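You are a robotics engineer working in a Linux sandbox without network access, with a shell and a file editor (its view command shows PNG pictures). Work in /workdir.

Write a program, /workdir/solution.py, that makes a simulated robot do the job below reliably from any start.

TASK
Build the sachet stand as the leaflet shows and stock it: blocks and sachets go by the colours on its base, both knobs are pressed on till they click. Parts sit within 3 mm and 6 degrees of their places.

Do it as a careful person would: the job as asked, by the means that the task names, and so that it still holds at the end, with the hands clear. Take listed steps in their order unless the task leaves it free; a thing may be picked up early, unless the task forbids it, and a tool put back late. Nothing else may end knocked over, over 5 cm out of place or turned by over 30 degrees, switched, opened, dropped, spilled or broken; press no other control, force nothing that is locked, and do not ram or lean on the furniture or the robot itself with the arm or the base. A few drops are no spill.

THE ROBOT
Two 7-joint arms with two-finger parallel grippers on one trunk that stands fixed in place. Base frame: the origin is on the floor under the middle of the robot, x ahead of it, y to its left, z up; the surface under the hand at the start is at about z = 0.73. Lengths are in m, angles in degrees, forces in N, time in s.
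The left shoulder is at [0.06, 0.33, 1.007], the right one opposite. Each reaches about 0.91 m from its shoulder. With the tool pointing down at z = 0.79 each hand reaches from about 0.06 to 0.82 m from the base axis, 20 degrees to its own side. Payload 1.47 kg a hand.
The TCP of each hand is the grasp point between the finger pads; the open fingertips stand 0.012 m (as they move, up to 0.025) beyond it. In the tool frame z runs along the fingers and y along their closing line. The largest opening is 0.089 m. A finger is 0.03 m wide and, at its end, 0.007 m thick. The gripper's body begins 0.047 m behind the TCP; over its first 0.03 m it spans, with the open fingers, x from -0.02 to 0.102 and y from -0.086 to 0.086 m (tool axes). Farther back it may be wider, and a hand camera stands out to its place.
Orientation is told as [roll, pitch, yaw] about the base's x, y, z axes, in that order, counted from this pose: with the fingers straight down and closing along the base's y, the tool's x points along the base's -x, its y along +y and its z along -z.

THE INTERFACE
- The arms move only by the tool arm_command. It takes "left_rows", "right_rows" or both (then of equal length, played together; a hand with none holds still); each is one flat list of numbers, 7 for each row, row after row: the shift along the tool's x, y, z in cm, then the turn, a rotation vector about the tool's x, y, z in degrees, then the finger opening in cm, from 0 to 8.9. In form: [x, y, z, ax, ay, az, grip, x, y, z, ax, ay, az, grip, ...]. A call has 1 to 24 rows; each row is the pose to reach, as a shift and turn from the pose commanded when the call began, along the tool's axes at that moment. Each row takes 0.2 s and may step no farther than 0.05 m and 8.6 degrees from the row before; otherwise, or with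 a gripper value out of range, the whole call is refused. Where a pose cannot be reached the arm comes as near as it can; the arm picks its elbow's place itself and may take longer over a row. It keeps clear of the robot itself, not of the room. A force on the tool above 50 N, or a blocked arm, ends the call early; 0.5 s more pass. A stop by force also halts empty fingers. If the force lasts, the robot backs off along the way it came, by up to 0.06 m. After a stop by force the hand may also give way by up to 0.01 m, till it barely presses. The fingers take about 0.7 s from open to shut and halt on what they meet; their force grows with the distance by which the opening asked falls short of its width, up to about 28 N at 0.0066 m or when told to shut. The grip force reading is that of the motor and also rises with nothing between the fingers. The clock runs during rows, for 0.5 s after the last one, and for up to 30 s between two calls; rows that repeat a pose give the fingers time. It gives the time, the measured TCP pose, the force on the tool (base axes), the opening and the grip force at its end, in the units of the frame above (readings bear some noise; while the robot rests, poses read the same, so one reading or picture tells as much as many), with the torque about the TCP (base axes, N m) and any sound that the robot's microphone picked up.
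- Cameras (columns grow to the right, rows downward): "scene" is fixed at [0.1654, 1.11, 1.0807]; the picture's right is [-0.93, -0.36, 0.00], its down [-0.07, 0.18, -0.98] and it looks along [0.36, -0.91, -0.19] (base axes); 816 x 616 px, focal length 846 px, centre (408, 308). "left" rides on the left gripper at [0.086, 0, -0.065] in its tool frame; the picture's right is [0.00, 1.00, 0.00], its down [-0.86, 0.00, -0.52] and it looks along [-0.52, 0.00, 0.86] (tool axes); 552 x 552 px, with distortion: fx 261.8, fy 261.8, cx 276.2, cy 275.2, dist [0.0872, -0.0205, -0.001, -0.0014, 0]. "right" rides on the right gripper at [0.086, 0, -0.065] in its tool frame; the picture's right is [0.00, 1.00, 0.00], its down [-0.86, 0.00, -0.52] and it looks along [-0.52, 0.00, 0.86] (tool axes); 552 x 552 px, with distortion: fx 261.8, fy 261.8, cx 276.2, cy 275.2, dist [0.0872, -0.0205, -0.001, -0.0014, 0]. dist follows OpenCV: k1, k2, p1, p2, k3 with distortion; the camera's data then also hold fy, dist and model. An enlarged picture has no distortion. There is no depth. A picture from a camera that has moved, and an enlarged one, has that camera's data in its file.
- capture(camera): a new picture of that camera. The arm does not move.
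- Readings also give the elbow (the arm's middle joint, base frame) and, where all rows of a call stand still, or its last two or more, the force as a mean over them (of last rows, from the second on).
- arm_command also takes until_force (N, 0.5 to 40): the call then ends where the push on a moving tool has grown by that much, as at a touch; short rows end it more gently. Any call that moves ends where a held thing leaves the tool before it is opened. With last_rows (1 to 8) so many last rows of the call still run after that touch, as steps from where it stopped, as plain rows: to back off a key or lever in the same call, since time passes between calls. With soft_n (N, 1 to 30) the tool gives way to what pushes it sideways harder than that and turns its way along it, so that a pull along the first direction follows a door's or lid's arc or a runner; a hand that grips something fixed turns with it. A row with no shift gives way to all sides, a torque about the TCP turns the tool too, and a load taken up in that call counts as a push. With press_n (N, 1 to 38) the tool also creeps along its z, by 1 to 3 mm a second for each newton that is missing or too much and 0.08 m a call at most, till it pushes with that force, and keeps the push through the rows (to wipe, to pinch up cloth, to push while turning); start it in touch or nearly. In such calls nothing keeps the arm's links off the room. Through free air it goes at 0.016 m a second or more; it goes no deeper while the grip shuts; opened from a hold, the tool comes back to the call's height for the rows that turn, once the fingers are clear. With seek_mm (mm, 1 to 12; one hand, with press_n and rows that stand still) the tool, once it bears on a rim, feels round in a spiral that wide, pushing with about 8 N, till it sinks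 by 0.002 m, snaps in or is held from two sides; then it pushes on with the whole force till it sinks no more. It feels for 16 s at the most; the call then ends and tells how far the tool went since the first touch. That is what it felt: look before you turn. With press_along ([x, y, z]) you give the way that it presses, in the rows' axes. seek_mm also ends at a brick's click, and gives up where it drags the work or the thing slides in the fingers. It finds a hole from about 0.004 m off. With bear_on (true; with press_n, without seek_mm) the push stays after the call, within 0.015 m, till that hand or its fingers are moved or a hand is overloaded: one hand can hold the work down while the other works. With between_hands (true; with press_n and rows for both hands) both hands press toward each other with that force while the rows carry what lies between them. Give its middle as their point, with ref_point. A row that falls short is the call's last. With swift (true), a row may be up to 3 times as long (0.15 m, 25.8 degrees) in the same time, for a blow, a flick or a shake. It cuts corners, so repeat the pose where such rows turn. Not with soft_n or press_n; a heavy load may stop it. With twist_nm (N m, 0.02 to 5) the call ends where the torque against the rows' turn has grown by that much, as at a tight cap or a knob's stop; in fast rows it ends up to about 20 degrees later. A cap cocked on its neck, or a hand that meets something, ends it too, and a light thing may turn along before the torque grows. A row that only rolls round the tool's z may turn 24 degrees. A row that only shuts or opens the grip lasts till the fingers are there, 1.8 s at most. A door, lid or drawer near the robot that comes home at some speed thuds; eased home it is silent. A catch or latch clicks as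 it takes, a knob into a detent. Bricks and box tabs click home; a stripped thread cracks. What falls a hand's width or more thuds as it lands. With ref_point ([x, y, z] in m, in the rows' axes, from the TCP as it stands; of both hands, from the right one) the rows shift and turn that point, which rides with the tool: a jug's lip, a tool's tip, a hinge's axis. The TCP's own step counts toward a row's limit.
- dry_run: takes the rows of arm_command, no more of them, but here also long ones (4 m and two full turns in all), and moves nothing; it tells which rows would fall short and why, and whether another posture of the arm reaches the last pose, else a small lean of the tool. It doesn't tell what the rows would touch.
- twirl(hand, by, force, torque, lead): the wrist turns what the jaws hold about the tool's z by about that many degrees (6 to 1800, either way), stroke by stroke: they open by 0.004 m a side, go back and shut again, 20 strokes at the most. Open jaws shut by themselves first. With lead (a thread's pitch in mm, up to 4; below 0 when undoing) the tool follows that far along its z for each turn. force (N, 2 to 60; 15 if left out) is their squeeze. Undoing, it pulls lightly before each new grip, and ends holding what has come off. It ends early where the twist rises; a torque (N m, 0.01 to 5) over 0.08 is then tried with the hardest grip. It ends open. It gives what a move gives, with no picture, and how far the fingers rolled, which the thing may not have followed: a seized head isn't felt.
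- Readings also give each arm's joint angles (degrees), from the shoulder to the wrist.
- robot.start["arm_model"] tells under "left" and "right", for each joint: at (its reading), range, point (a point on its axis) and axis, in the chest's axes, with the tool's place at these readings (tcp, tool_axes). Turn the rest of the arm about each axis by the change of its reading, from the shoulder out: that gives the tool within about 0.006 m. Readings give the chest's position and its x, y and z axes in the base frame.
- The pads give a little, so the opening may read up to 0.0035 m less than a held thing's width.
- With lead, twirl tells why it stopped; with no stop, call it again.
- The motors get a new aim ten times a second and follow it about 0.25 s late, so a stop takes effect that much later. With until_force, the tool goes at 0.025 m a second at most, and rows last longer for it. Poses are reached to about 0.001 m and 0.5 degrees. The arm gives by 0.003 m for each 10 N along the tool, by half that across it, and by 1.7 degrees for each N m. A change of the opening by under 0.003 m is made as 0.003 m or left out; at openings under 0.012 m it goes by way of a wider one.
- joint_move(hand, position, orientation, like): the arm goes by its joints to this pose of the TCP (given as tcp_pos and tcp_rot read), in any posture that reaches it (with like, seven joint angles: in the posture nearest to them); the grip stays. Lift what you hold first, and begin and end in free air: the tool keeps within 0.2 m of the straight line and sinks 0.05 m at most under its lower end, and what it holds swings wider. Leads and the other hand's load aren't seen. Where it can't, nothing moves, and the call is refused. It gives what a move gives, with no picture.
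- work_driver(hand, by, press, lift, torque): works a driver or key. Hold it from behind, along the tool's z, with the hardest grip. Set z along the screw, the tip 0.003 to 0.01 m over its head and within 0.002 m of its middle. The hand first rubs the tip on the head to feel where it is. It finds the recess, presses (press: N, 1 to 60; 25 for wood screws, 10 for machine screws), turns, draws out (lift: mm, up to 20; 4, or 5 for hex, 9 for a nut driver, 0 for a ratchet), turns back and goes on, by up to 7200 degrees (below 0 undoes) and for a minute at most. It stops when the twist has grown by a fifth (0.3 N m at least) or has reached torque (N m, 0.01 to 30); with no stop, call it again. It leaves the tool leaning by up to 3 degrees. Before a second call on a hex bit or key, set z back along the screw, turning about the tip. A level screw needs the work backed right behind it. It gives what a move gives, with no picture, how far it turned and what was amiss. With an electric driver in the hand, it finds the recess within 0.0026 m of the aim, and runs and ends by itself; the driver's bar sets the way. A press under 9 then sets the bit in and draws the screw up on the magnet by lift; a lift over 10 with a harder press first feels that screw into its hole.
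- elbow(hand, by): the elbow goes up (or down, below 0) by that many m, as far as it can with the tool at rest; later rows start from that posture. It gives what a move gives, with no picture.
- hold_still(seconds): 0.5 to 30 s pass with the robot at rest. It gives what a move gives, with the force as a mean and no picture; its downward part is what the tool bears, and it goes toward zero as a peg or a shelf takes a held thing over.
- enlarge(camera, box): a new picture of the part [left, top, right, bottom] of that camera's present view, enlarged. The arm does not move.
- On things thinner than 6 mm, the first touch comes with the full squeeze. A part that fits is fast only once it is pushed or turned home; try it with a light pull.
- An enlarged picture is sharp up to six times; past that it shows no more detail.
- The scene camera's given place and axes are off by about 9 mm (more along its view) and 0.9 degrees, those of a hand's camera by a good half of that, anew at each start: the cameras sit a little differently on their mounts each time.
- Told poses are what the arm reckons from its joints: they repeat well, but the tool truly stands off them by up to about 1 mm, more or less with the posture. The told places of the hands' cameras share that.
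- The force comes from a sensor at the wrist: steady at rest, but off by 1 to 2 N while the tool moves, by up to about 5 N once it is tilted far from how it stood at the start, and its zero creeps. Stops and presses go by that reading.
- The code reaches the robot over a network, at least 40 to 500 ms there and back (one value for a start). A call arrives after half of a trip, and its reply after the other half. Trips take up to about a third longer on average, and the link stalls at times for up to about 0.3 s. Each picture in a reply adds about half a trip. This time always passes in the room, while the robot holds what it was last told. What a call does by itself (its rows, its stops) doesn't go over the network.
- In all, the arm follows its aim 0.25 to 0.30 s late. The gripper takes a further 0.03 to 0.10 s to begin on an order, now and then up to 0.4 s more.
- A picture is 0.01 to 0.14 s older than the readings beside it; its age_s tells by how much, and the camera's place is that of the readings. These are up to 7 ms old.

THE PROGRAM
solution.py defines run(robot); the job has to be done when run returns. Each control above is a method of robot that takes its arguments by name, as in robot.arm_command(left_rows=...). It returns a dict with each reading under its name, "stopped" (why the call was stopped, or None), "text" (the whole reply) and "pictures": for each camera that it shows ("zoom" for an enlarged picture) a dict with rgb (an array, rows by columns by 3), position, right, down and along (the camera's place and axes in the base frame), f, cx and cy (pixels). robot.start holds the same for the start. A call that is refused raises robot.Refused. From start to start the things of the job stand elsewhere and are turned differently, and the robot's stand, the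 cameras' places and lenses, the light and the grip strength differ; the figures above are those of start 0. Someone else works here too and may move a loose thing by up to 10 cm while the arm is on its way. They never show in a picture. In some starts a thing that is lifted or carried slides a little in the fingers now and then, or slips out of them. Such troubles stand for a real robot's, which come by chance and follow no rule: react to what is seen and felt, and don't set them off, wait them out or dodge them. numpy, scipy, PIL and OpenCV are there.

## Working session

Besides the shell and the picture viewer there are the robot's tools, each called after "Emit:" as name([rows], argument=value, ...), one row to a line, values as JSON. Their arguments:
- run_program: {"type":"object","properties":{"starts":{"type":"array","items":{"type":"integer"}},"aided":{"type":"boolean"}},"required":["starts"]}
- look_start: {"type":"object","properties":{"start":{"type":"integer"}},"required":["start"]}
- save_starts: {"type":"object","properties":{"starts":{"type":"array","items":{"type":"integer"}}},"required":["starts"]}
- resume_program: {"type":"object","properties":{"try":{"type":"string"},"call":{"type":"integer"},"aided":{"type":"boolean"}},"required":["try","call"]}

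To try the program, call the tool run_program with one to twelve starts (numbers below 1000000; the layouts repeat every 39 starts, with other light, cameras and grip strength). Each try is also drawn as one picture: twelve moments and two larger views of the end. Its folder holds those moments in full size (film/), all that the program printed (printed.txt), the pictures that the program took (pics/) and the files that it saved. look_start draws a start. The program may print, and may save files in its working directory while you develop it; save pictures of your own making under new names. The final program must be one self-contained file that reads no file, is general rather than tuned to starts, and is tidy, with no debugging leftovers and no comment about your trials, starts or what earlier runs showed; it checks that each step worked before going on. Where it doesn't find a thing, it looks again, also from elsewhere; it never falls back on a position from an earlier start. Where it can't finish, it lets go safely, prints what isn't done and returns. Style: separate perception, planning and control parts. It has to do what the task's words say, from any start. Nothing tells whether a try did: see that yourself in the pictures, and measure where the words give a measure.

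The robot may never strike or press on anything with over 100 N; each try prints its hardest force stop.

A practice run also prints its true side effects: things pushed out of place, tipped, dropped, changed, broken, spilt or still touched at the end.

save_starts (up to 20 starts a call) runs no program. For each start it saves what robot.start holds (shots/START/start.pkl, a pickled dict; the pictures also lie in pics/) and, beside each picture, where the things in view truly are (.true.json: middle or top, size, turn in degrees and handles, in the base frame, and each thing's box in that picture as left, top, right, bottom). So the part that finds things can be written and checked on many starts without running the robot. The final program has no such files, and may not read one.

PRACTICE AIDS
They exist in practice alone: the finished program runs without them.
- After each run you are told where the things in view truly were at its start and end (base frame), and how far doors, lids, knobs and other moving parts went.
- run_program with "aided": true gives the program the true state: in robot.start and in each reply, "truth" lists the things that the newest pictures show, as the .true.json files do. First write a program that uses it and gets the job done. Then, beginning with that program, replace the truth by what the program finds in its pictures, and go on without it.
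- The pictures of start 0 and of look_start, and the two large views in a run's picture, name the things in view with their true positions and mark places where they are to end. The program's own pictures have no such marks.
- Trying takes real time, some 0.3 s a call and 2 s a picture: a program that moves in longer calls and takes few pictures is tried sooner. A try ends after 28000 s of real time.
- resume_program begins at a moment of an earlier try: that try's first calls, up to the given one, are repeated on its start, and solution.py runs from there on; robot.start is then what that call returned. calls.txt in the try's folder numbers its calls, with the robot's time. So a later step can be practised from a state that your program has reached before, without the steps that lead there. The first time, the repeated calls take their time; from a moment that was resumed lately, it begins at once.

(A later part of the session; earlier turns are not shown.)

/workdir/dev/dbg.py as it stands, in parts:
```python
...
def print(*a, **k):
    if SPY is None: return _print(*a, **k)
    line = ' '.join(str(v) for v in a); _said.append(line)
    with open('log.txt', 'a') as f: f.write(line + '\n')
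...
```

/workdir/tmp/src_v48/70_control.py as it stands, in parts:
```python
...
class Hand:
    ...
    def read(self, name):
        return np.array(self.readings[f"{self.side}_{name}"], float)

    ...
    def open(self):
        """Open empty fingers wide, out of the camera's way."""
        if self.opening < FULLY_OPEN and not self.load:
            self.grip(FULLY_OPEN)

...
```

Emit:
run_program(starts=[98,99,100,101,102,103,104,105,106,107,108,109])

```text
start 98: the program ran to its end; ended at 758 s after 482 calls; force stops 0; side effects: none; picture: runs/048_start98/film.png
truly, at the start (base frame, m): stand base middle [0.495, 0.041, 0.738], turned -99.0 degrees; end board middle [0.427, 0.272, 0.816], turned 0.0 degrees; side rail middle [0.495, 0.348, 0.755], turned 0.0 degrees; end board middle [0.563, 0.272, 0.816], turned 0.0 degrees; side rail middle [0.495, 0.31, 0.755], turned 0.0 degrees; top bar middle [0.355, 0.074, 0.736], turned -88.0 degrees; drinks sign middle [0.495, 0.234, 0.758], turned 0.0 degrees; sachet block middle [0.65, -0.152, 0.748], turned 119.0 degrees; lime sachet middle [0.48, -0.235, 0.775], turned -90.0 degrees; lime sachet middle [0.582, -0.235, 0.775], turned -90.0 degrees; sachet block middle [0.351, -0.159, 0.748], turned -108.0 degrees; cherry sachet middle [0.409, -0.235, 0.775], turned -90.0 degrees; cherry sachet middle [0.511, -0.235, 0.775], turned -90.0 degrees; sachet block middle [0.45, -0.147, 0.748], turned -10.0 degrees; plum sachet middle [0.443, -0.235, 0.775], turned -90.0 degrees; plum sachet middle [0.545, -0.235, 0.775], turned -90.0 degrees
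truly, at the end (base frame, m): stand base middle [0.495, 0.041, 0.738], turned -99.0 degrees; end board middle [0.479, -0.063, 0.817], turned -9.0 degrees; side rail middle [0.453, 0.047, 0.766], turned -99.0 degrees; end board middle [0.511, 0.144, 0.817], turned -9.0 degrees; side rail middle [0.536, 0.034, 0.766], turned -99.0 degrees; top bar middle [0.495, 0.041, 0.877], turned -98.0 degrees; drinks sign middle [0.494, 0.041, 0.898], turned -98.0 degrees; sachet block middle [0.505, 0.106, 0.759], turned 172.0 degrees; lime sachet middle [0.503, 0.091, 0.786], turned -8.0 degrees; lime sachet middle [0.508, 0.119, 0.786], turned -8.0 degrees; sachet block middle [0.495, 0.041, 0.759], turned 171.0 degrees; cherry sachet middle [0.494, 0.029, 0.786], turned -9.0 degrees; cherry sachet middle [0.498, 0.056, 0.786], turned -9.0 degrees; sachet block middle [0.485, -0.024, 0.759], turned -9.0 degrees; plum sachet middle [0.484, -0.039, 0.786], turned -9.0 degrees; plum sachet middle [0.487, -0.011, 0.786], turned -9.0 degrees
fitted: blue block
fitted: red block
fitted: green block
fitted: blue sachet
fitted: blue sachet
fitted: red sachet
fitted: red sachet
fitted: green sachet
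fitted: green sachet
fitted: end board
fitted: end board
fitted: side rail
fitted: side rail
fitted: top bar
fitted: knob
fitted: knob
fitted: sign

start 99: the program ran to its end; ended at 897 s after 512 calls; force stops 0; side effects: none; picture: runs/048_start99/film.png
truly, at the start (base frame, m): stand base middle [0.672, -0.03, 0.738], turned -96.0 degrees; end board middle [0.577, 0.172, 0.816], turned 0.0 degrees; side rail middle [0.645, 0.248, 0.755], turned 0.0 degrees; end board middle [0.713, 0.172, 0.816], turned 0.0 degrees; side rail middle [0.645, 0.21, 0.755], turned 0.0 degrees; top bar middle [0.543, -0.013, 0.736], turned 101.0 degrees; drinks sign middle [0.645, 0.134, 0.758], turned 0.0 degrees; sachet block middle [0.812, -0.206, 0.748], turned 97.0 degrees; lime sachet middle [0.63, -0.335, 0.775], turned -90.0 degrees; lime sachet middle [0.732, -0.335, 0.775], turned -90.0 degrees; sachet block middle [0.513, -0.22, 0.748], turned -160.0 degrees; cherry sachet middle [0.559, -0.335, 0.775], turned -90.0 degrees; cherry sachet middle [0.661, -0.335, 0.775], turned -90.0 degrees; sachet block middle [0.631, -0.218, 0.748], turned -18.0 degrees; plum sachet middle [0.593, -0.335, 0.775], turned -90.0 degrees; plum sachet middle [0.695, -0.335, 0.775], turned -90.0 degrees
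truly, at the end (base frame, m): stand base middle [0.672, -0.03, 0.738], turned -96.0 degrees; end board middle [0.661, -0.135, 0.817], turned -6.0 degrees; side rail middle [0.63, -0.026, 0.766], turned 84.0 degrees; end board middle [0.682, 0.074, 0.817], turned -6.0 degrees; side rail middle [0.713, -0.035, 0.766], turned -96.0 degrees; top bar middle [0.672, -0.03, 0.877], turned 85.0 degrees; drinks sign middle [0.672, -0.03, 0.898], turned -95.0 degrees; sachet block middle [0.679, 0.035, 0.759], turned 174.0 degrees; lime sachet middle [0.677, 0.021, 0.786], turned -6.0 degrees; lime sachet middle [0.681, 0.048, 0.786], turned -6.0 degrees; sachet block middle [0.671, -0.03, 0.759], turned -6.0 degrees; cherry sachet middle [0.67, -0.043, 0.786], turned -5.0 degrees; cherry sachet middle [0.673, -0.017, 0.786], turned -6.0 degrees; sachet block middle [0.666, -0.096, 0.759], turned -6.0 degrees; plum sachet middle [0.664, -0.108, 0.786], turned -6.0 degrees; plum sachet middle [0.667, -0.082, 0.786], turned -6.0 degrees
fitted: blue block
fitted: red block
fitted: green block
fitted: blue sachet
fitted: blue sachet
fitted: red sachet
fitted: red sachet
the green sachet is not where it was
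fitted: green sachet
fitted: green sachet
fitted: end board
fitted: end board
fitted: side rail
fitted: side rail
fitted: top bar
fitted: knob
fitted: knob
fitted: sign

start 100: the program ran to its end; ended at 697 s after 466 calls; force stops 0; side effects: none; picture: runs/048_start100/film.png
truly, at the start (base frame, m): stand base middle [0.549, -0.036, 0.738], turned -91.0 degrees; end board middle [0.477, 0.172, 0.816], turned 0.0 degrees; side rail middle [0.545, 0.248, 0.755], turned 0.0 degrees; end board middle [0.613, 0.172, 0.816], turned 0.0 degrees; side rail middle [0.545, 0.21, 0.755], turned 0.0 degrees; top bar middle [0.401, -0.05, 0.736], turned 105.0 degrees; drinks sign middle [0.545, 0.134, 0.758], turned 0.0 degrees; sachet block middle [0.694, -0.27, 0.748], turned 120.0 degrees; lime sachet middle [0.53, -0.335, 0.775], turned -90.0 degrees; lime sachet middle [0.632, -0.335, 0.775], turned -90.0 degrees; sachet block middle [0.444, -0.244, 0.748], turned 2.0 degrees; cherry sachet middle [0.459, -0.335, 0.775], turned -90.0 degrees; cherry sachet middle [0.561, -0.335, 0.775], turned -90.0 degrees; sachet block middle [0.577, -0.239, 0.748], turned 8.0 degrees; plum sachet middle [0.493, -0.335, 0.775], turned -90.0 degrees; plum sachet middle [0.595, -0.335, 0.775], turned -90.0 degrees
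truly, at the end (base frame, m): stand base middle [0.548, -0.036, 0.738], turned -91.0 degrees; end board middle [0.548, -0.141, 0.817], turned -1.0 degrees; side rail middle [0.506, -0.036, 0.766], turned -91.0 degrees; end board middle [0.55, 0.069, 0.817], turned -1.0 degrees; side rail middle [0.59, -0.037, 0.766], turned -91.0 degrees; top bar middle [0.548, -0.036, 0.877], turned 90.0 degrees; drinks sign middle [0.548, -0.037, 0.898], turned -90.0 degrees; sachet block middle [0.549, 0.029, 0.759], turned 179.0 degrees; lime sachet middle [0.549, 0.014, 0.786], turned -1.0 degrees; lime sachet middle [0.548, 0.043, 0.786], turned 0.0 degrees; sachet block middle [0.548, -0.035, 0.759], turned 0.0 degrees; cherry sachet middle [0.549, -0.048, 0.786], turned 0.0 degrees; cherry sachet middle [0.549, -0.022, 0.786], turned 0.0 degrees; sachet block middle [0.548, -0.102, 0.759], turned 0.0 degrees; plum sachet middle [0.549, -0.114, 0.786], turned 0.0 degrees; plum sachet middle [0.548, -0.088, 0.786], turned 0.0 degrees
fitted: blue block
fitted: red block
fitted: green block
fitted: blue sachet
fitted: blue sachet
fitted: red sachet
fitted: red sachet
fitted: green sachet
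fitted: green sachet
fitted: end board
fitted: end board
fitted: side rail
fitted: side rail
fitted: top bar
fitted: knob
fitted: knob
fitted: sign

start 101: the program ran to its end; ended at 791 s after 496 calls; force stops 0; side effects: none; picture: runs/048_start101/film.png
truly, at the start (base frame, m): stand base middle [0.606, 0.049, 0.738], turned -98.0 degrees; end board middle [0.527, 0.272, 0.816], turned 0.0 degrees; side rail middle [0.595, 0.348, 0.755], turned 0.0 degrees; end board middle [0.663, 0.272, 0.816], turned 0.0 degrees; side rail middle [0.595, 0.31, 0.755], turned 0.0 degrees; top bar middle [0.449, 0.046, 0.736], turned -87.0 degrees; drinks sign middle [0.595, 0.234, 0.758], turned 0.0 degrees; sachet block middle [0.767, -0.142, 0.748], turned -13.0 degrees; lime sachet middle [0.579, -0.235, 0.775], turned -90.0 degrees; lime sachet middle [0.681, -0.235, 0.775], turned -90.0 degrees; sachet block middle [0.462, -0.138, 0.748], turned 87.0 degrees; cherry sachet middle [0.509, -0.235, 0.775], turned -90.0 degrees; cherry sachet middle [0.611, -0.235, 0.775], turned -90.0 degrees; sachet block middle [0.652, -0.14, 0.748], turned 10.0 degrees; plum sachet middle [0.543, -0.235, 0.775], turned -90.0 degrees; plum sachet middle [0.645, -0.235, 0.775], turned -90.0 degrees
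truly, at the end (base frame, m): stand base middle [0.607, 0.049, 0.738], turned -98.0 degrees; end board middle [0.591, -0.055, 0.817], turned -8.0 degrees; side rail middle [0.564, 0.055, 0.766], turned -98.0 degrees; end board middle [0.622, 0.153, 0.817], turned -8.0 degrees; side rail middle [0.648, 0.043, 0.766], turned -98.0 degrees; top bar middle [0.607, 0.049, 0.877], turned -98.0 degrees; drinks sign middle [0.607, 0.049, 0.898], turned -98.0 degrees; sachet block middle [0.617, 0.115, 0.759], turned -8.0 degrees; lime sachet middle [0.616, 0.1, 0.786], turned 172.0 degrees; lime sachet middle [0.619, 0.129, 0.786], turned 172.0 degrees; sachet block middle [0.606, 0.049, 0.759], turned 172.0 degrees; cherry sachet middle [0.604, 0.037, 0.786], turned 172.0 degrees; cherry sachet middle [0.609, 0.062, 0.786], turned 172.0 degrees; sachet block middle [0.597, -0.016, 0.759], turned -8.0 degrees; plum sachet middle [0.595, -0.03, 0.786], turned -8.0 degrees; plum sachet middle [0.599, -0.003, 0.786], turned -8.0 degrees
fitted: blue block
fitted: red block
fitted: green block
fitted: blue sachet
fitted: blue sachet
fitted: red sachet
fitted: red sachet
the green sachet is not where it was
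fitted: green sachet
fitted: green sachet
fitted: end board
fitted: end board
fitted: side rail
fitted: side rail
fitted: top bar
fitted: knob
fitted: knob
fitted: sign

start 102: the program ran to its end; ended at 834 s after 521 calls; force stops 0; side effects: none; picture: runs/048_start102/film.png
truly, at the start (base frame, m): stand base middle [0.551, 0.1, 0.738], turned -96.0 degrees; end board middle [0.477, 0.322, 0.816], turned 0.0 degrees; side rail middle [0.545, 0.398, 0.755], turned 0.0 degrees; end board middle [0.613, 0.322, 0.816], turned 0.0 degrees; side rail middle [0.545, 0.36, 0.755], turned 0.0 degrees; top bar middle [0.428, 0.094, 0.736], turned -100.0 degrees; drinks sign middle [0.545, 0.284, 0.758], turned 0.0 degrees; sachet block middle [0.715, -0.169, 0.748], turned -113.0 degrees; lime sachet middle [0.529, -0.185, 0.775], turned -90.0 degrees; lime sachet middle [0.631, -0.185, 0.775], turned -90.0 degrees; sachet block middle [0.436, -0.091, 0.748], turned 97.0 degrees; cherry sachet middle [0.459, -0.185, 0.775], turned -90.0 degrees; cherry sachet middle [0.561, -0.185, 0.775], turned -90.0 degrees; sachet block middle [0.615, -0.094, 0.748], turned 74.0 degrees; plum sachet middle [0.493, -0.185, 0.775], turned -90.0 degrees; plum sachet middle [0.595, -0.185, 0.775], turned -90.0 degrees
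truly, at the end (base frame, m): stand base middle [0.551, 0.1, 0.738], turned -96.0 degrees; end board middle [0.54, -0.004, 0.817], turned -6.0 degrees; side rail middle [0.593, 0.096, 0.766], turned 84.0 degrees; end board middle [0.562, 0.205, 0.817], turned -6.0 degrees; side rail middle [0.509, 0.105, 0.766], turned 84.0 degrees; top bar middle [0.551, 0.1, 0.877], turned 84.0 degrees; drinks sign middle [0.551, 0.1, 0.898], turned -96.0 degrees; sachet block middle [0.558, 0.167, 0.759], turned -6.0 degrees; lime sachet middle [0.557, 0.155, 0.786], turned 174.0 degrees; lime sachet middle [0.56, 0.181, 0.786], turned 174.0 degrees; sachet block middle [0.551, 0.1, 0.759], turned 174.0 degrees; cherry sachet middle [0.55, 0.086, 0.786], turned 174.0 degrees; cherry sachet middle [0.553, 0.113, 0.786], turned 174.0 degrees; sachet block middle [0.544, 0.034, 0.759], turned -6.0 degrees; plum sachet middle [0.543, 0.019, 0.786], turned -6.0 degrees; plum sachet middle [0.546, 0.049, 0.786], turned -6.0 degrees
fitted: blue block
fitted: red block
fitted: green block
fitted: blue sachet
fitted: blue sachet
fitted: red sachet
fitted: red sachet
fitted: green sachet
fitted: green sachet
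fitted: end board
fitted: end board
fitted: side rail
fitted: side rail
fitted: top bar
fitted: knob
fitted: knob
fitted: sign

start 103: the program ran to its end; ended at 952 s after 538 calls; force stops 0; side effects: none; picture: runs/048_start103/film.png
truly, at the start (base frame, m): stand base middle [0.556, -0.032, 0.738], turned -95.0 degrees; end board middle [0.477, 0.172, 0.816], turned 0.0 degrees; side rail middle [0.545, 0.248, 0.755], turned 0.0 degrees; end board middle [0.613, 0.172, 0.816], turned 0.0 degrees; side rail middle [0.545, 0.21, 0.755], turned 0.0 degrees; top bar middle [0.411, -0.048, 0.736], turned -90.0 degrees; drinks sign middle [0.545, 0.134, 0.758], turned 0.0 degrees; sachet block middle [0.715, -0.235, 0.748], turned 172.0 degrees; lime sachet middle [0.53, -0.335, 0.775], turned -90.0 degrees; lime sachet middle [0.632, -0.335, 0.775], turned -90.0 degrees; sachet block middle [0.42, -0.218, 0.748], turned -5.0 degrees; cherry sachet middle [0.459, -0.335, 0.775], turned -90.0 degrees; cherry sachet middle [0.561, -0.335, 0.775], turned -90.0 degrees; sachet block middle [0.545, -0.222, 0.748], turned -28.0 degrees; plum sachet middle [0.493, -0.335, 0.775], turned -90.0 degrees; plum sachet middle [0.595, -0.335, 0.775], turned -90.0 degrees
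truly, at the end (base frame, m): stand base middle [0.556, -0.032, 0.738], turned -95.0 degrees; end board middle [0.547, -0.137, 0.817], turned -5.0 degrees; side rail middle [0.514, -0.029, 0.766], turned 85.0 degrees; end board middle [0.565, 0.072, 0.817], turned -5.0 degrees; side rail middle [0.598, -0.036, 0.766], turned 85.0 degrees; top bar middle [0.555, -0.032, 0.877], turned -95.0 degrees; drinks sign middle [0.555, -0.032, 0.898], turned -95.0 degrees; sachet block middle [0.562, 0.034, 0.759], turned 175.0 degrees; lime sachet middle [0.56, 0.019, 0.786], turned -5.0 degrees; lime sachet middle [0.563, 0.049, 0.786], turned 175.0 degrees; sachet block middle [0.557, -0.032, 0.759], turned -5.0 degrees; cherry sachet middle [0.555, -0.047, 0.786], turned -5.0 degrees; cherry sachet middle [0.558, -0.02, 0.786], turned -5.0 degrees; sachet block middle [0.551, -0.098, 0.759], turned -5.0 degrees; plum sachet middle [0.55, -0.113, 0.786], turned 175.0 degrees; plum sachet middle [0.552, -0.086, 0.786], turned -5.0 degrees
fitted: blue block
fitted: red block
fitted: green block
fitted: blue sachet
fitted: blue sachet
fitted: red sachet
fitted: red sachet
fitted: green sachet
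fitted: green sachet
fitted: end board
fitted: end board
fitted: side rail
fitted: side rail
the top bar slipped out of the fingers
fitted: top bar
fitted: knob
fitted: knob
the sign does not sit right
fitted: sign

start 104: the program ran to its end; ended at 885 s after 510 calls; force stops 0; side effects: none; picture: runs/048_start104/film.png
truly, at the start (base frame, m): stand base middle [0.654, 0.043, 0.738], turned -100.0 degrees; end board middle [0.577, 0.272, 0.816], turned 0.0 degrees; side rail middle [0.645, 0.348, 0.755], turned 0.0 degrees; end board middle [0.713, 0.272, 0.816], turned 0.0 degrees; side rail middle [0.645, 0.31, 0.755], turned 0.0 degrees; top bar middle [0.535, 0.05, 0.736], turned -90.0 degrees; drinks sign middle [0.645, 0.234, 0.758], turned 0.0 degrees; sachet block middle [0.814, -0.162, 0.748], turned -75.0 degrees; lime sachet middle [0.63, -0.235, 0.775], turned -90.0 degrees; lime sachet middle [0.732, -0.235, 0.775], turned -90.0 degrees; sachet block middle [0.491, -0.145, 0.748], turned -69.0 degrees; cherry sachet middle [0.559, -0.235, 0.775], turned -90.0 degrees; cherry sachet middle [0.661, -0.235, 0.775], turned -90.0 degrees; sachet block middle [0.663, -0.139, 0.748], turned 2.0 degrees; plum sachet middle [0.593, -0.235, 0.775], turned -90.0 degrees; plum sachet middle [0.695, -0.235, 0.775], turned -90.0 degrees
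truly, at the end (base frame, m): stand base middle [0.653, 0.043, 0.738], turned -100.0 degrees; end board middle [0.634, -0.061, 0.817], turned -10.0 degrees; side rail middle [0.611, 0.049, 0.766], turned -100.0 degrees; end board middle [0.672, 0.145, 0.817], turned -10.0 degrees; side rail middle [0.694, 0.035, 0.766], turned 80.0 degrees; top bar middle [0.653, 0.042, 0.877], turned -100.0 degrees; drinks sign middle [0.653, 0.042, 0.898], turned -100.0 degrees; sachet block middle [0.665, 0.107, 0.759], turned -10.0 degrees; lime sachet middle [0.664, 0.095, 0.786], turned 170.0 degrees; lime sachet middle [0.667, 0.12, 0.786], turned 170.0 degrees; sachet block middle [0.653, 0.043, 0.759], turned -10.0 degrees; cherry sachet middle [0.652, 0.028, 0.786], turned 170.0 degrees; cherry sachet middle [0.656, 0.055, 0.786], turned 170.0 degrees; sachet block middle [0.641, -0.023, 0.759], turned -10.0 degrees; plum sachet middle [0.639, -0.037, 0.786], turned -10.0 degrees; plum sachet middle [0.644, -0.01, 0.786], turned 171.0 degrees
fitted: blue block
fitted: red block
fitted: green block
fitted: blue sachet
fitted: blue sachet
fitted: red sachet
fitted: red sachet
fitted: green sachet
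fitted: green sachet
fitted: end board
fitted: end board
fitted: side rail
fitted: side rail
fitted: top bar
the knob is not where it was
fitted: knob
fitted: knob
fitted: sign

start 105: the program ran to its end; ended at 1008 s after 551 calls; force stops 0; side effects: none; picture: runs/048_start105/film.png
truly, at the start (base frame, m): stand base middle [0.679, 0.072, 0.738], turned -89.0 degrees; end board middle [0.577, 0.272, 0.816], turned 0.0 degrees; side rail middle [0.645, 0.348, 0.755], turned 0.0 degrees; end board middle [0.713, 0.272, 0.816], turned 0.0 degrees; side rail middle [0.645, 0.31, 0.755], turned 0.0 degrees; top bar middle [0.549, 0.073, 0.736], turned -97.0 degrees; drinks sign middle [0.645, 0.234, 0.758], turned 0.0 degrees; sachet block middle [0.771, -0.139, 0.748], turned -4.0 degrees; lime sachet middle [0.63, -0.235, 0.775], turned -90.0 degrees; lime sachet middle [0.732, -0.235, 0.775], turned -90.0 degrees; sachet block middle [0.523, -0.115, 0.748], turned 121.0 degrees; cherry sachet middle [0.559, -0.235, 0.775], turned -90.0 degrees; cherry sachet middle [0.661, -0.235, 0.775], turned -90.0 degrees; sachet block middle [0.658, -0.147, 0.748], turned 11.0 degrees; plum sachet middle [0.593, -0.235, 0.775], turned -90.0 degrees; plum sachet middle [0.695, -0.235, 0.775], turned -90.0 degrees
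truly, at the end (base frame, m): stand base middle [0.679, 0.072, 0.738], turned -89.0 degrees; end board middle [0.681, -0.033, 0.817], turned 1.0 degrees; side rail middle [0.637, 0.071, 0.766], turned -89.0 degrees; end board middle [0.676, 0.177, 0.817], turned 1.0 degrees; side rail middle [0.72, 0.073, 0.766], turned -89.0 degrees; top bar middle [0.678, 0.072, 0.877], turned -88.0 degrees; drinks sign middle [0.679, 0.072, 0.898], turned -88.0 degrees; sachet block middle [0.677, 0.139, 0.759], turned 1.0 degrees; lime sachet middle [0.676, 0.124, 0.786], turned -179.0 degrees; lime sachet middle [0.676, 0.151, 0.786], turned -179.0 degrees; sachet block middle [0.679, 0.072, 0.759], turned -179.0 degrees; cherry sachet middle [0.68, 0.058, 0.786], turned -179.0 degrees; cherry sachet middle [0.68, 0.086, 0.786], turned -178.0 degrees; sachet block middle [0.681, 0.006, 0.759], turned 1.0 degrees; plum sachet middle [0.681, -0.009, 0.786], turned -179.0 degrees; plum sachet middle [0.681, 0.019, 0.786], turned -179.0 degrees
the blue block is not where it was
fitted: blue block
fitted: red block
fitted: green block
fitted: blue sachet
fitted: blue sachet
fitted: red sachet
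fitted: red sachet
fitted: green sachet
fitted: green sachet
fitted: end board
fitted: end board
fitted: side rail
fitted: side rail
fitted: top bar
fitted: knob
fitted: knob
fitted: sign

start 106: the program ran to its end; ended at 769 s after 466 calls; force stops 0; side effects: none; picture: runs/048_start106/film.png
truly, at the start (base frame, m): stand base middle [0.659, 0.003, 0.738], turned -97.0 degrees; end board middle [0.577, 0.222, 0.816], turned 0.0 degrees; side rail middle [0.645, 0.298, 0.755], turned 0.0 degrees; end board middle [0.713, 0.222, 0.816], turned 0.0 degrees; side rail middle [0.645, 0.26, 0.755], turned 0.0 degrees; top bar middle [0.534, -0.001, 0.736], turned -92.0 degrees; drinks sign middle [0.645, 0.184, 0.758], turned 0.0 degrees; sachet block middle [0.8, -0.223, 0.748], turned -91.0 degrees; lime sachet middle [0.63, -0.285, 0.775], turned -90.0 degrees; lime sachet middle [0.732, -0.285, 0.775], turned -90.0 degrees; sachet block middle [0.484, -0.242, 0.748], turned -66.0 degrees; cherry sachet middle [0.559, -0.285, 0.775], turned -90.0 degrees; cherry sachet middle [0.661, -0.285, 0.775], turned -90.0 degrees; sachet block middle [0.589, -0.185, 0.748], turned -14.0 degrees; plum sachet middle [0.593, -0.285, 0.775], turned -90.0 degrees; plum sachet middle [0.695, -0.285, 0.775], turned -90.0 degrees
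truly, at the end (base frame, m): stand base middle [0.659, 0.003, 0.738], turned -97.0 degrees; end board middle [0.646, -0.101, 0.817], turned -7.0 degrees; side rail middle [0.618, 0.008, 0.766], turned 83.0 degrees; end board middle [0.672, 0.107, 0.817], turned -7.0 degrees; side rail middle [0.701, -0.002, 0.766], turned -97.0 degrees; top bar middle [0.659, 0.003, 0.877], turned -97.0 degrees; drinks sign middle [0.659, 0.004, 0.898], turned -97.0 degrees; sachet block middle [0.667, 0.069, 0.759], turned -7.0 degrees; lime sachet middle [0.666, 0.057, 0.786], turned 173.0 degrees; lime sachet middle [0.67, 0.081, 0.786], turned 173.0 degrees; sachet block middle [0.66, 0.004, 0.759], turned -7.0 degrees; cherry sachet middle [0.657, -0.011, 0.786], turned 173.0 degrees; cherry sachet middle [0.662, 0.016, 0.786], turned 173.0 degrees; sachet block middle [0.651, -0.062, 0.759], turned -6.0 degrees; plum sachet middle [0.65, -0.077, 0.786], turned -6.0 degrees; plum sachet middle [0.653, -0.05, 0.786], turned 174.0 degrees
fitted: blue block
fitted: red block
fitted: green block
fitted: blue sachet
fitted: blue sachet
fitted: red sachet
fitted: red sachet
fitted: green sachet
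fitted: green sachet
fitted: end board
fitted: end board
fitted: side rail
fitted: side rail
fitted: top bar
fitted: knob
fitted: knob
fitted: sign

start 107: the program ran to its end; ended at 893 s after 527 calls; force stops 0; side effects: none; picture: runs/048_start107/film.png
truly, at the start (base frame, m): stand base middle [0.57, -0.05, 0.738], turned -90.0 degrees; end board middle [0.477, 0.172, 0.816], turned 0.0 degrees; side rail middle [0.545, 0.248, 0.755], turned 0.0 degrees; end board middle [0.613, 0.172, 0.816], turned 0.0 degrees; side rail middle [0.545, 0.21, 0.755], turned 0.0 degrees; top bar middle [0.381, -0.079, 0.736], turned -99.0 degrees; drinks sign middle [0.545, 0.134, 0.758], turned 0.0 degrees; sachet block middle [0.716, -0.178, 0.748], turned 73.0 degrees; lime sachet middle [0.53, -0.335, 0.775], turned -90.0 degrees; lime sachet middle [0.632, -0.335, 0.775], turned -90.0 degrees; sachet block middle [0.467, -0.121, 0.748], turned 103.0 degrees; cherry sachet middle [0.459, -0.335, 0.775], turned -90.0 degrees; cherry sachet middle [0.561, -0.335, 0.775], turned -90.0 degrees; sachet block middle [0.557, -0.232, 0.748], turned -144.0 degrees; plum sachet middle [0.493, -0.335, 0.775], turned -90.0 degrees; plum sachet middle [0.595, -0.335, 0.775], turned -90.0 degrees
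truly, at the end (base frame, m): stand base middle [0.57, -0.05, 0.738], turned -90.0 degrees; end board middle [0.57, -0.155, 0.817], turned 0.0 degrees; side rail middle [0.528, -0.05, 0.766], turned 90.0 degrees; end board middle [0.57, 0.055, 0.817], turned 0.0 degrees; side rail middle [0.612, -0.05, 0.766], turned 90.0 degrees; top bar middle [0.569, -0.05, 0.877], turned -90.0 degrees; drinks sign middle [0.569, -0.05, 0.898], turned -90.0 degrees; sachet block middle [0.57, 0.017, 0.759], turned -180.0 degrees; lime sachet middle [0.57, 0.002, 0.786], turned 0.0 degrees; lime sachet middle [0.57, 0.029, 0.786], turned 0.0 degrees; sachet block middle [0.57, -0.05, 0.759], turned -179.0 degrees; cherry sachet middle [0.57, -0.065, 0.786], turned 1.0 degrees; cherry sachet middle [0.571, -0.037, 0.786], turned -179.0 degrees; sachet block middle [0.571, -0.116, 0.759], turned 0.0 degrees; plum sachet middle [0.57, -0.13, 0.786], turned 0.0 degrees; plum sachet middle [0.571, -0.103, 0.786], turned 180.0 degrees
fitted: blue block
fitted: red block
fitted: green block
fitted: blue sachet
fitted: blue sachet
fitted: red sachet
fitted: red sachet
fitted: green sachet
fitted: green sachet
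fitted: end board
fitted: end board
fitted: side rail
fitted: side rail
fitted: top bar
fitted: knob
fitted: knob
the sign does not sit right
fitted: sign

start 108: the program ran to its end; ended at 801 s after 497 calls; force stops 0; side effects: none; picture: runs/048_start108/film.png
truly, at the start (base frame, m): stand base middle [0.579, -0.048, 0.738], turned -82.0 degrees; end board middle [0.477, 0.172, 0.816], turned 0.0 degrees; side rail middle [0.545, 0.248, 0.755], turned 0.0 degrees; end board middle [0.613, 0.172, 0.816], turned 0.0 degrees; side rail middle [0.545, 0.21, 0.755], turned 0.0 degrees; top bar middle [0.427, -0.091, 0.736], turned -67.0 degrees; drinks sign middle [0.545, 0.134, 0.758], turned 0.0 degrees; sachet block middle [0.676, -0.234, 0.748], turned -166.0 degrees; lime sachet middle [0.53, -0.335, 0.775], turned -90.0 degrees; lime sachet middle [0.632, -0.335, 0.775], turned -90.0 degrees; sachet block middle [0.389, -0.306, 0.748], turned 117.0 degrees; cherry sachet middle [0.459, -0.335, 0.775], turned -90.0 degrees; cherry sachet middle [0.561, -0.335, 0.775], turned -90.0 degrees; sachet block middle [0.568, -0.233, 0.748], turned -3.0 degrees; plum sachet middle [0.493, -0.335, 0.775], turned -90.0 degrees; plum sachet middle [0.595, -0.335, 0.775], turned -90.0 degrees
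truly, at the end (base frame, m): stand base middle [0.579, -0.048, 0.738], turned -82.0 degrees; end board middle [0.594, -0.152, 0.817], turned 8.0 degrees; side rail middle [0.537, -0.055, 0.766], turned 98.0 degrees; end board middle [0.564, 0.056, 0.817], turned 8.0 degrees; side rail middle [0.62, -0.042, 0.766], turned 98.0 degrees; top bar middle [0.579, -0.048, 0.877], turned -82.0 degrees; drinks sign middle [0.579, -0.048, 0.898], turned -81.0 degrees; sachet block middle [0.569, 0.017, 0.759], turned 8.0 degrees; lime sachet middle [0.572, 0.005, 0.786], turned 8.0 degrees; lime sachet middle [0.566, 0.031, 0.786], turned -171.0 degrees; sachet block middle [0.578, -0.048, 0.759], turned -171.0 degrees; cherry sachet middle [0.58, -0.063, 0.786], turned 9.0 degrees; cherry sachet middle [0.577, -0.036, 0.786], turned -171.0 degrees; sachet block middle [0.589, -0.113, 0.759], turned 9.0 degrees; plum sachet middle [0.591, -0.128, 0.786], turned 9.0 degrees; plum sachet middle [0.587, -0.101, 0.786], turned 9.0 degrees
fitted: blue block
fitted: red block
fitted: green block
fitted: blue sachet
fitted: blue sachet
fitted: red sachet
fitted: red sachet
fitted: green sachet
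fitted: green sachet
fitted: end board
fitted: end board
fitted: side rail
the side rail slipped out of the fingers
fitted: side rail
fitted: top bar
fitted: knob
fitted: knob
fitted: sign

start 109: the program ran to its end; ended at 780 s after 488 calls; force stops 0; side effects: none; picture: runs/048_start109/film.png
truly, at the start (base frame, m): stand base middle [0.556, -0.045, 0.738], turned -96.0 degrees; end board middle [0.477, 0.172, 0.816], turned 0.0 degrees; side rail middle [0.545, 0.248, 0.755], turned 0.0 degrees; end board middle [0.613, 0.172, 0.816], turned 0.0 degrees; side rail middle [0.545, 0.21, 0.755], turned 0.0 degrees; top bar middle [0.438, -0.076, 0.736], turned 85.0 degrees; drinks sign middle [0.545, 0.134, 0.758], turned 0.0 degrees; sachet block middle [0.696, -0.238, 0.748], turned -104.0 degrees; lime sachet middle [0.53, -0.335, 0.775], turned -90.0 degrees; lime sachet middle [0.632, -0.335, 0.775], turned -90.0 degrees; sachet block middle [0.384, -0.266, 0.748], turned -103.0 degrees; cherry sachet middle [0.459, -0.335, 0.775], turned -90.0 degrees; cherry sachet middle [0.561, -0.335, 0.775], turned -90.0 degrees; sachet block middle [0.603, -0.242, 0.748], turned 0.0 degrees; plum sachet middle [0.493, -0.335, 0.775], turned -90.0 degrees; plum sachet middle [0.595, -0.335, 0.775], turned -90.0 degrees
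truly, at the end (base frame, m): stand base middle [0.556, -0.045, 0.738], turned -96.0 degrees; end board middle [0.544, -0.149, 0.817], turned -6.0 degrees; side rail middle [0.514, -0.04, 0.766], turned -97.0 degrees; end board middle [0.568, 0.06, 0.817], turned -6.0 degrees; side rail middle [0.598, -0.049, 0.766], turned -97.0 degrees; top bar middle [0.556, -0.044, 0.877], turned 83.0 degrees; drinks sign middle [0.556, -0.044, 0.898], turned -97.0 degrees; sachet block middle [0.564, 0.021, 0.759], turned -6.0 degrees; lime sachet middle [0.563, 0.006, 0.786], turned -6.0 degrees; lime sachet middle [0.565, 0.033, 0.786], turned -7.0 degrees; sachet block middle [0.556, -0.044, 0.759], turned -6.0 degrees; cherry sachet middle [0.554, -0.059, 0.786], turned -6.0 degrees; cherry sachet middle [0.557, -0.03, 0.786], turned -6.0 degrees; sachet block middle [0.549, -0.11, 0.759], turned -6.0 degrees; plum sachet middle [0.547, -0.125, 0.786], turned -6.0 degrees; plum sachet middle [0.55, -0.096, 0.786], turned -6.0 degrees
fitted: blue block
fitted: red block
fitted: green block
fitted: blue sachet
fitted: blue sachet
fitted: red sachet
fitted: red sachet
fitted: green sachet
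fitted: green sachet
fitted: end board
fitted: end board
fitted: side rail
fitted: side rail
the top bar is not where it was
fitted: top bar
fitted: knob
fitted: knob
fitted: sign
```

```bash
cd /workdir; ls runs/048_start103 runs/048_start103/film; ls dev; head -c 600 runs/048_start103/calls.txt
```

```text
runs/048_start103:
calls.txt
film
film.png
pics
printed.txt
solution.py

runs/048_start103/film:
00_0s.png
01_27s.png
02_102s.png
03_132s.png
04_167s.png
05_227s.png
06_317s.png
07_396s.png
08_493s.png
09_608s.png
10_843s.png
11_952s.png
ba.py
cl.py
dbg.py
dist.sh
e1.py
e2.py
e3.py
e4.py
e5.py
e6.py
e7.py
ed.py
edges.py
explib.py
log.sh
mk.sh
mont.py
ortho0.py
pecks.sh
pics.py
q.py
rec.py
res.sh
rp.py
st.py
t1.py
t10.py
t11.py
t12.py
t13.py
t14.py
t15.py
t16.py
t17.py
t18.py
t19.py
t2.py
t20.py
t21.py
t22.py
t23.py
t24.py
t25.py
t26.py
t27.py
t28.py
t29.py
t3.py
t30.py
t31.py
t32.py
t33.py
t34.py
t35.py
t36.py
t37.py
t4.py
t5.py
t6.py
t7.py
t8.py
t9.py
tools.py
1 4.1 s joint_move
2 5.1 s arm_command
3 9.0 s joint_move
4 9.2 s capture
5 9.7 s capture
6 16.2 s arm_command
7 17.4 s arm_command
8 21.9 s arm_command
9 22.1 s capture
10 22.5 s enlarge
11 26.3 s arm_command
12 26.5 s capture
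13 26.9 s enlarge
14 30.6 s arm_command
15 30.8 s capture
16 31.2 s enlarge
17 35.5 s arm_command
18 35.8 s capture
19 36.2 s enlarge
20 41.9 s arm_command
21 45.3 s arm_command
22 45.5 s capture
23 45.9 s enlarge
24 49.7 s arm_command
25 49.9 s capture
26 50.3 s enlarge
27 54.0 s arm_command
28 54.2 s capture
29 54.6 s enlarge
30 58.8 s arm_command
31 59.0 s capture
32
```

View /workdir/runs/048_start103/film.png

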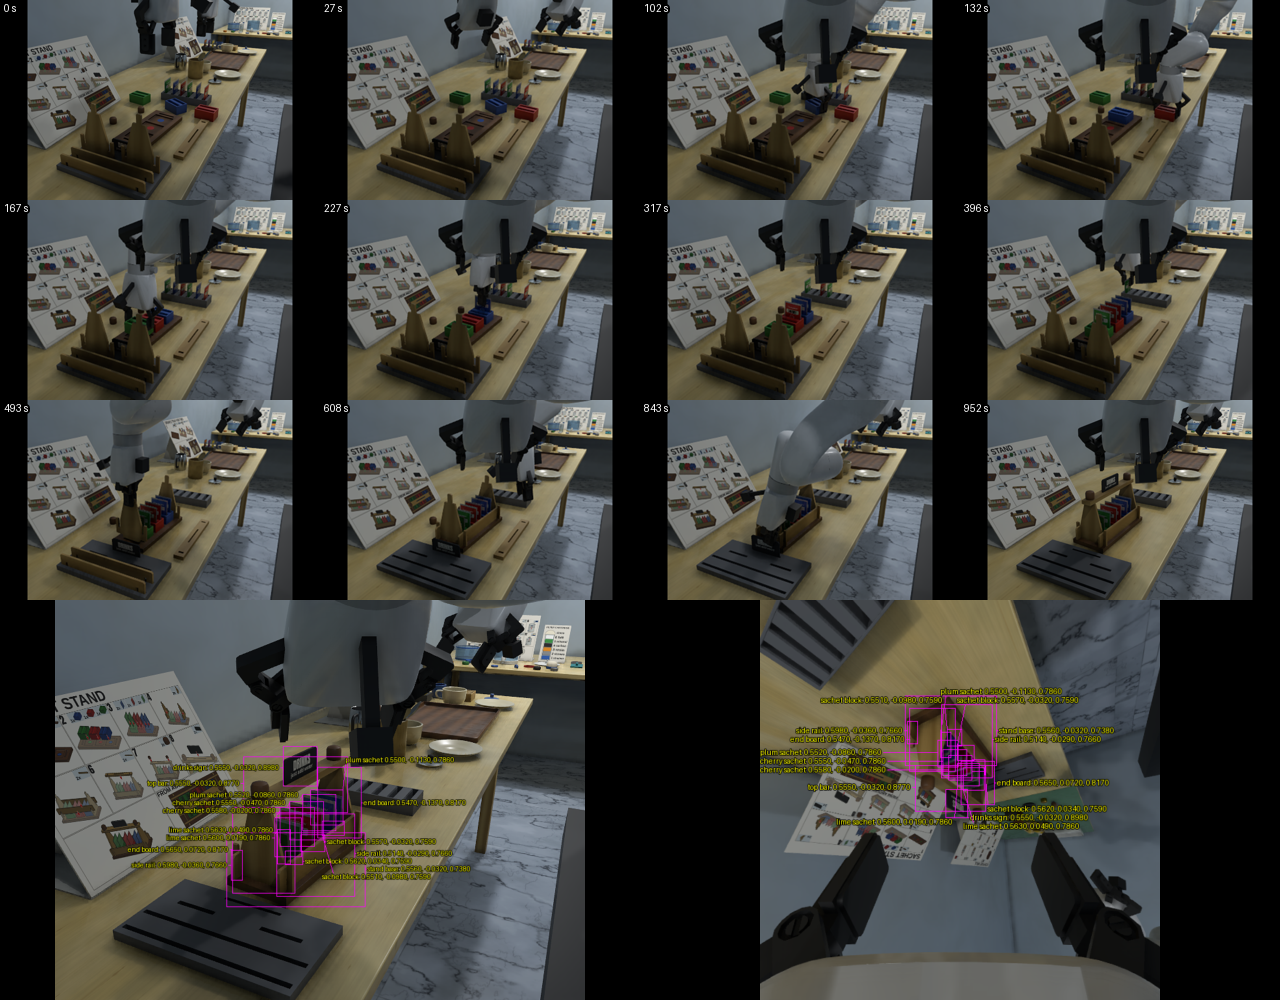

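```bash
cd /workdir; cat > tmp/meas.py <<'EOF'
import numpy as np, sys
# base | board rail board rail bar sign | block sachet sachet (x3); x y (mm) and turn; all heights were as nominal
DATA = open(sys.argv[1]).read().strip().split('\n')
NAMES = 'board rail board rail bar sign block sachet sachet block sachet sachet block sachet sachet'.split()
PLACES = dict(board=([(-105,0),(105,0)],90), rail=([(0,42),(0,-42)],0), bar=([(0,0)],0), sign=([(0,0)],0),
              block=([(-66,0),(0,0),(66,0)],90), sachet=([(x+d,0) for x in (-66,0,66) for d in (-13.5,13.5)],90))
for line in DATA:
    s, rest = line.split(':'); v = np.array(rest.replace(',', ' ').split(), float).reshape(-1, 3)
    a = np.radians(v[0, 2]); R = np.array([[np.cos(a), np.sin(a)], [-np.sin(a), np.cos(a)]]); worst = {}
    for n, (x, y, t) in zip(NAMES, v[1:]):
        p = R @ (np.array([x, y]) - v[0, :2]); d = min(np.linalg.norm(p - q) for q in PLACES[n][0])
        e = abs((t - v[0, 2] - PLACES[n][1] + 90) % 180 - 90); worst[n] = max(worst.get(n, (0, 0)), (round(d, 1), e))
    print(s, ' '.join('%s %.1f/%d' % (n, *w) for n, w in worst.items()))
EOF
cat > tmp/d48.txt <<'EOF'
98: 495 41 -99, 479 -63 -9, 453 47 -99, 511 144 -9, 536 34 -99, 495 41 -98, 494 41 -98, 505 106 172, 503 91 -8, 508 119 -8, 495 41 171, 494 29 -9, 498 56 -9, 485 -24 -9, 484 -39 -9, 487 -11 -9
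99: 672 -30 -96, 661 -135 -6, 630 -26 84, 682 74 -6, 713 -35 -96, 672 -30 85, 672 -30 -95, 679 35 174, 677 21 -6, 681 48 -6, 671 -30 -6, 670 -43 -5, 673 -17 -6, 666 -96 -6, 664 -108 -6, 667 -82 -6
100: 548 -36 -91, 548 -141 -1, 506 -36 -91, 550 69 -1, 590 -37 -91, 548 -36 90, 548 -37 -90, 549 29 179, 549 14 -1, 548 43 0, 548 -35 0, 549 -48 0, 549 -22 0, 548 -102 0, 549 -114 0, 548 -88 0
101: 607 49 -98, 591 -55 -8, 564 55 -98, 622 153 -8, 648 43 -98, 607 49 -98, 607 49 -98, 617 115 -8, 616 100 172, 619 129 172, 606 49 172, 604 37 172, 609 62 172, 597 -16 -8, 595 -30 -8, 599 -3 -8
102: 551 100 -96, 540 -4 -6, 593 96 84, 562 205 -6, 509 105 84, 551 100 84, 551 100 -96, 558 167 -6, 557 155 174, 560 181 174, 551 100 174, 550 86 174, 553 113 174, 544 34 -6, 543 19 -6, 546 49 -6
103: 556 -32 -95, 547 -137 -5, 514 -29 85, 565 72 -5, 598 -36 85, 555 -32 -95, 555 -32 -95, 562 34 175, 560 19 -5, 563 49 175, 557 -32 -5, 555 -47 -5, 558 -20 -5, 551 -98 -5, 550 -113 175, 552 -86 -5
104: 653 43 -100, 634 -61 -10, 611 49 -100, 672 145 -10, 694 35 80, 653 42 -100, 653 42 -100, 665 107 -10, 664 95 170, 667 120 170, 653 43 -10, 652 28 170, 656 55 170, 641 -23 -10, 639 -37 -10, 644 -10 171
105: 679 72 -89, 681 -33 1, 637 71 -89, 676 177 1, 720 73 -89, 678 72 -88, 679 72 -88, 677 139 1, 676 124 -179, 676 151 -179, 679 72 -179, 680 58 -179, 680 86 -178, 681 6 1, 681 -9 -179, 681 19 -179
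106: 659 3 -97, 646 -101 -7, 618 8 83, 672 107 -7, 701 -2 -97, 659 3 -97, 659 4 -97, 667 69 -7, 666 57 173, 670 81 173, 660 4 -7, 657 -11 173, 662 16 173, 651 -62 -6, 650 -77 -6, 653 -50 174
107: 570 -50 -90, 570 -155 0, 528 -50 90, 570 55 0, 612 -50 90, 569 -50 -90, 569 -50 -90, 570 17 -180, 570 2 0, 570 29 0, 570 -50 -179, 570 -65 1, 571 -37 -179, 571 -116 0, 570 -130 0, 571 -103 180
108: 579 -48 -82, 594 -152 8, 537 -55 98, 564 56 8, 620 -42 98, 579 -48 -82, 579 -48 -81, 569 17 8, 572 5 8, 566 31 -171, 578 -48 -171, 580 -63 9, 577 -36 -171, 589 -113 9, 591 -128 9, 587 -101 9
109: 556 -45 -96, 544 -149 -6, 514 -40 -97, 568 60 -6, 598 -49 -97, 556 -44 83, 556 -44 -97, 564 21 -6, 563 6 -6, 565 33 -7, 556 -44 -6, 554 -59 -6, 557 -30 -6, 549 -110 -6, 547 -125 -6, 550 -96 -6
EOF
python3 tmp/meas.py tmp/d48.txt
cat > tmp/ends.py <<'EOF'
import glob, sys, cv2, numpy as np
ims=[]
for d in sorted(glob.glob(f'runs/{sys.argv[1]}_*'), key=lambda d:int(d.split('start')[1])):
    im=cv2.imread(sorted(glob.glob(d+'/film/11_*'))[0]); h,w=im.shape[:2]
    im=im[int(.2*h):int(.92*h), int(.15*w):int(.8*w)]; im=cv2.resize(im,(440,368),interpolation=cv2.INTER_CUBIC)
    im=np.clip(im.astype(float)*110/im.mean(),0,255).astype(np.uint8)
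    cv2.putText(im,d.split('start')[1],(5,22),0,0.8,(0,255,255),2); ims.append(im)
while len(ims)%4: ims.append(0*ims[0])
cv2.imwrite('tmp/ends.png',np.vstack([np.hstack(ims[k:k+4]) for k in range(0,len(ims),4)]))
EOF
python3 tmp/ends.py 048
```

```text
98 board 0.8/0 rail 0.8/0 bar 0.0/1 sign 1.0/1 block 0.4/1 sachet 2.1/0
99 board 1.1/0 rail 1.0/0 bar 0.0/1 sign 0.0/1 block 1.0/0 sachet 1.3/0
100 board 1.8/0 rail 0.7/0 bar 0.0/1 sign 1.0/1 block 1.2/1 sachet 2.8/1
101 board 1.4/0 rail 1.4/0 bar 0.0/0 sign 0.0/0 block 1.0/0 sachet 2.0/0
102 board 0.6/0 rail 0.7/0 bar 0.0/0 sign 0.0/0 block 1.4/0 sachet 2.8/0
103 board 0.6/0 rail 0.7/0 bar 1.0/0 sign 1.0/0 block 1.0/0 sachet 2.0/0
104 board 1.6/0 rail 1.4/0 bar 1.0/0 sign 1.0/0 block 1.1/0 sachet 2.2/0
105 board 1.2/0 rail 1.0/0 bar 1.0/1 sign 0.0/1 block 1.3/0 sachet 2.1/0
106 board 0.3/0 rail 0.7/0 bar 0.0/0 sign 1.0/0 block 1.4/0 sachet 2.0/0
107 board 0.0/0 rail 0.0/0 bar 1.0/0 sign 1.0/0 block 1.0/0 sachet 1.5/1
108 board 0.4/0 rail 1.2/0 bar 0.0/0 sign 0.0/1 block 1.0/1 sachet 2.0/1
109 board 1.2/0 rail 0.7/1 bar 1.0/1 sign 1.0/1 block 1.2/0 sachet 1.9/0
```

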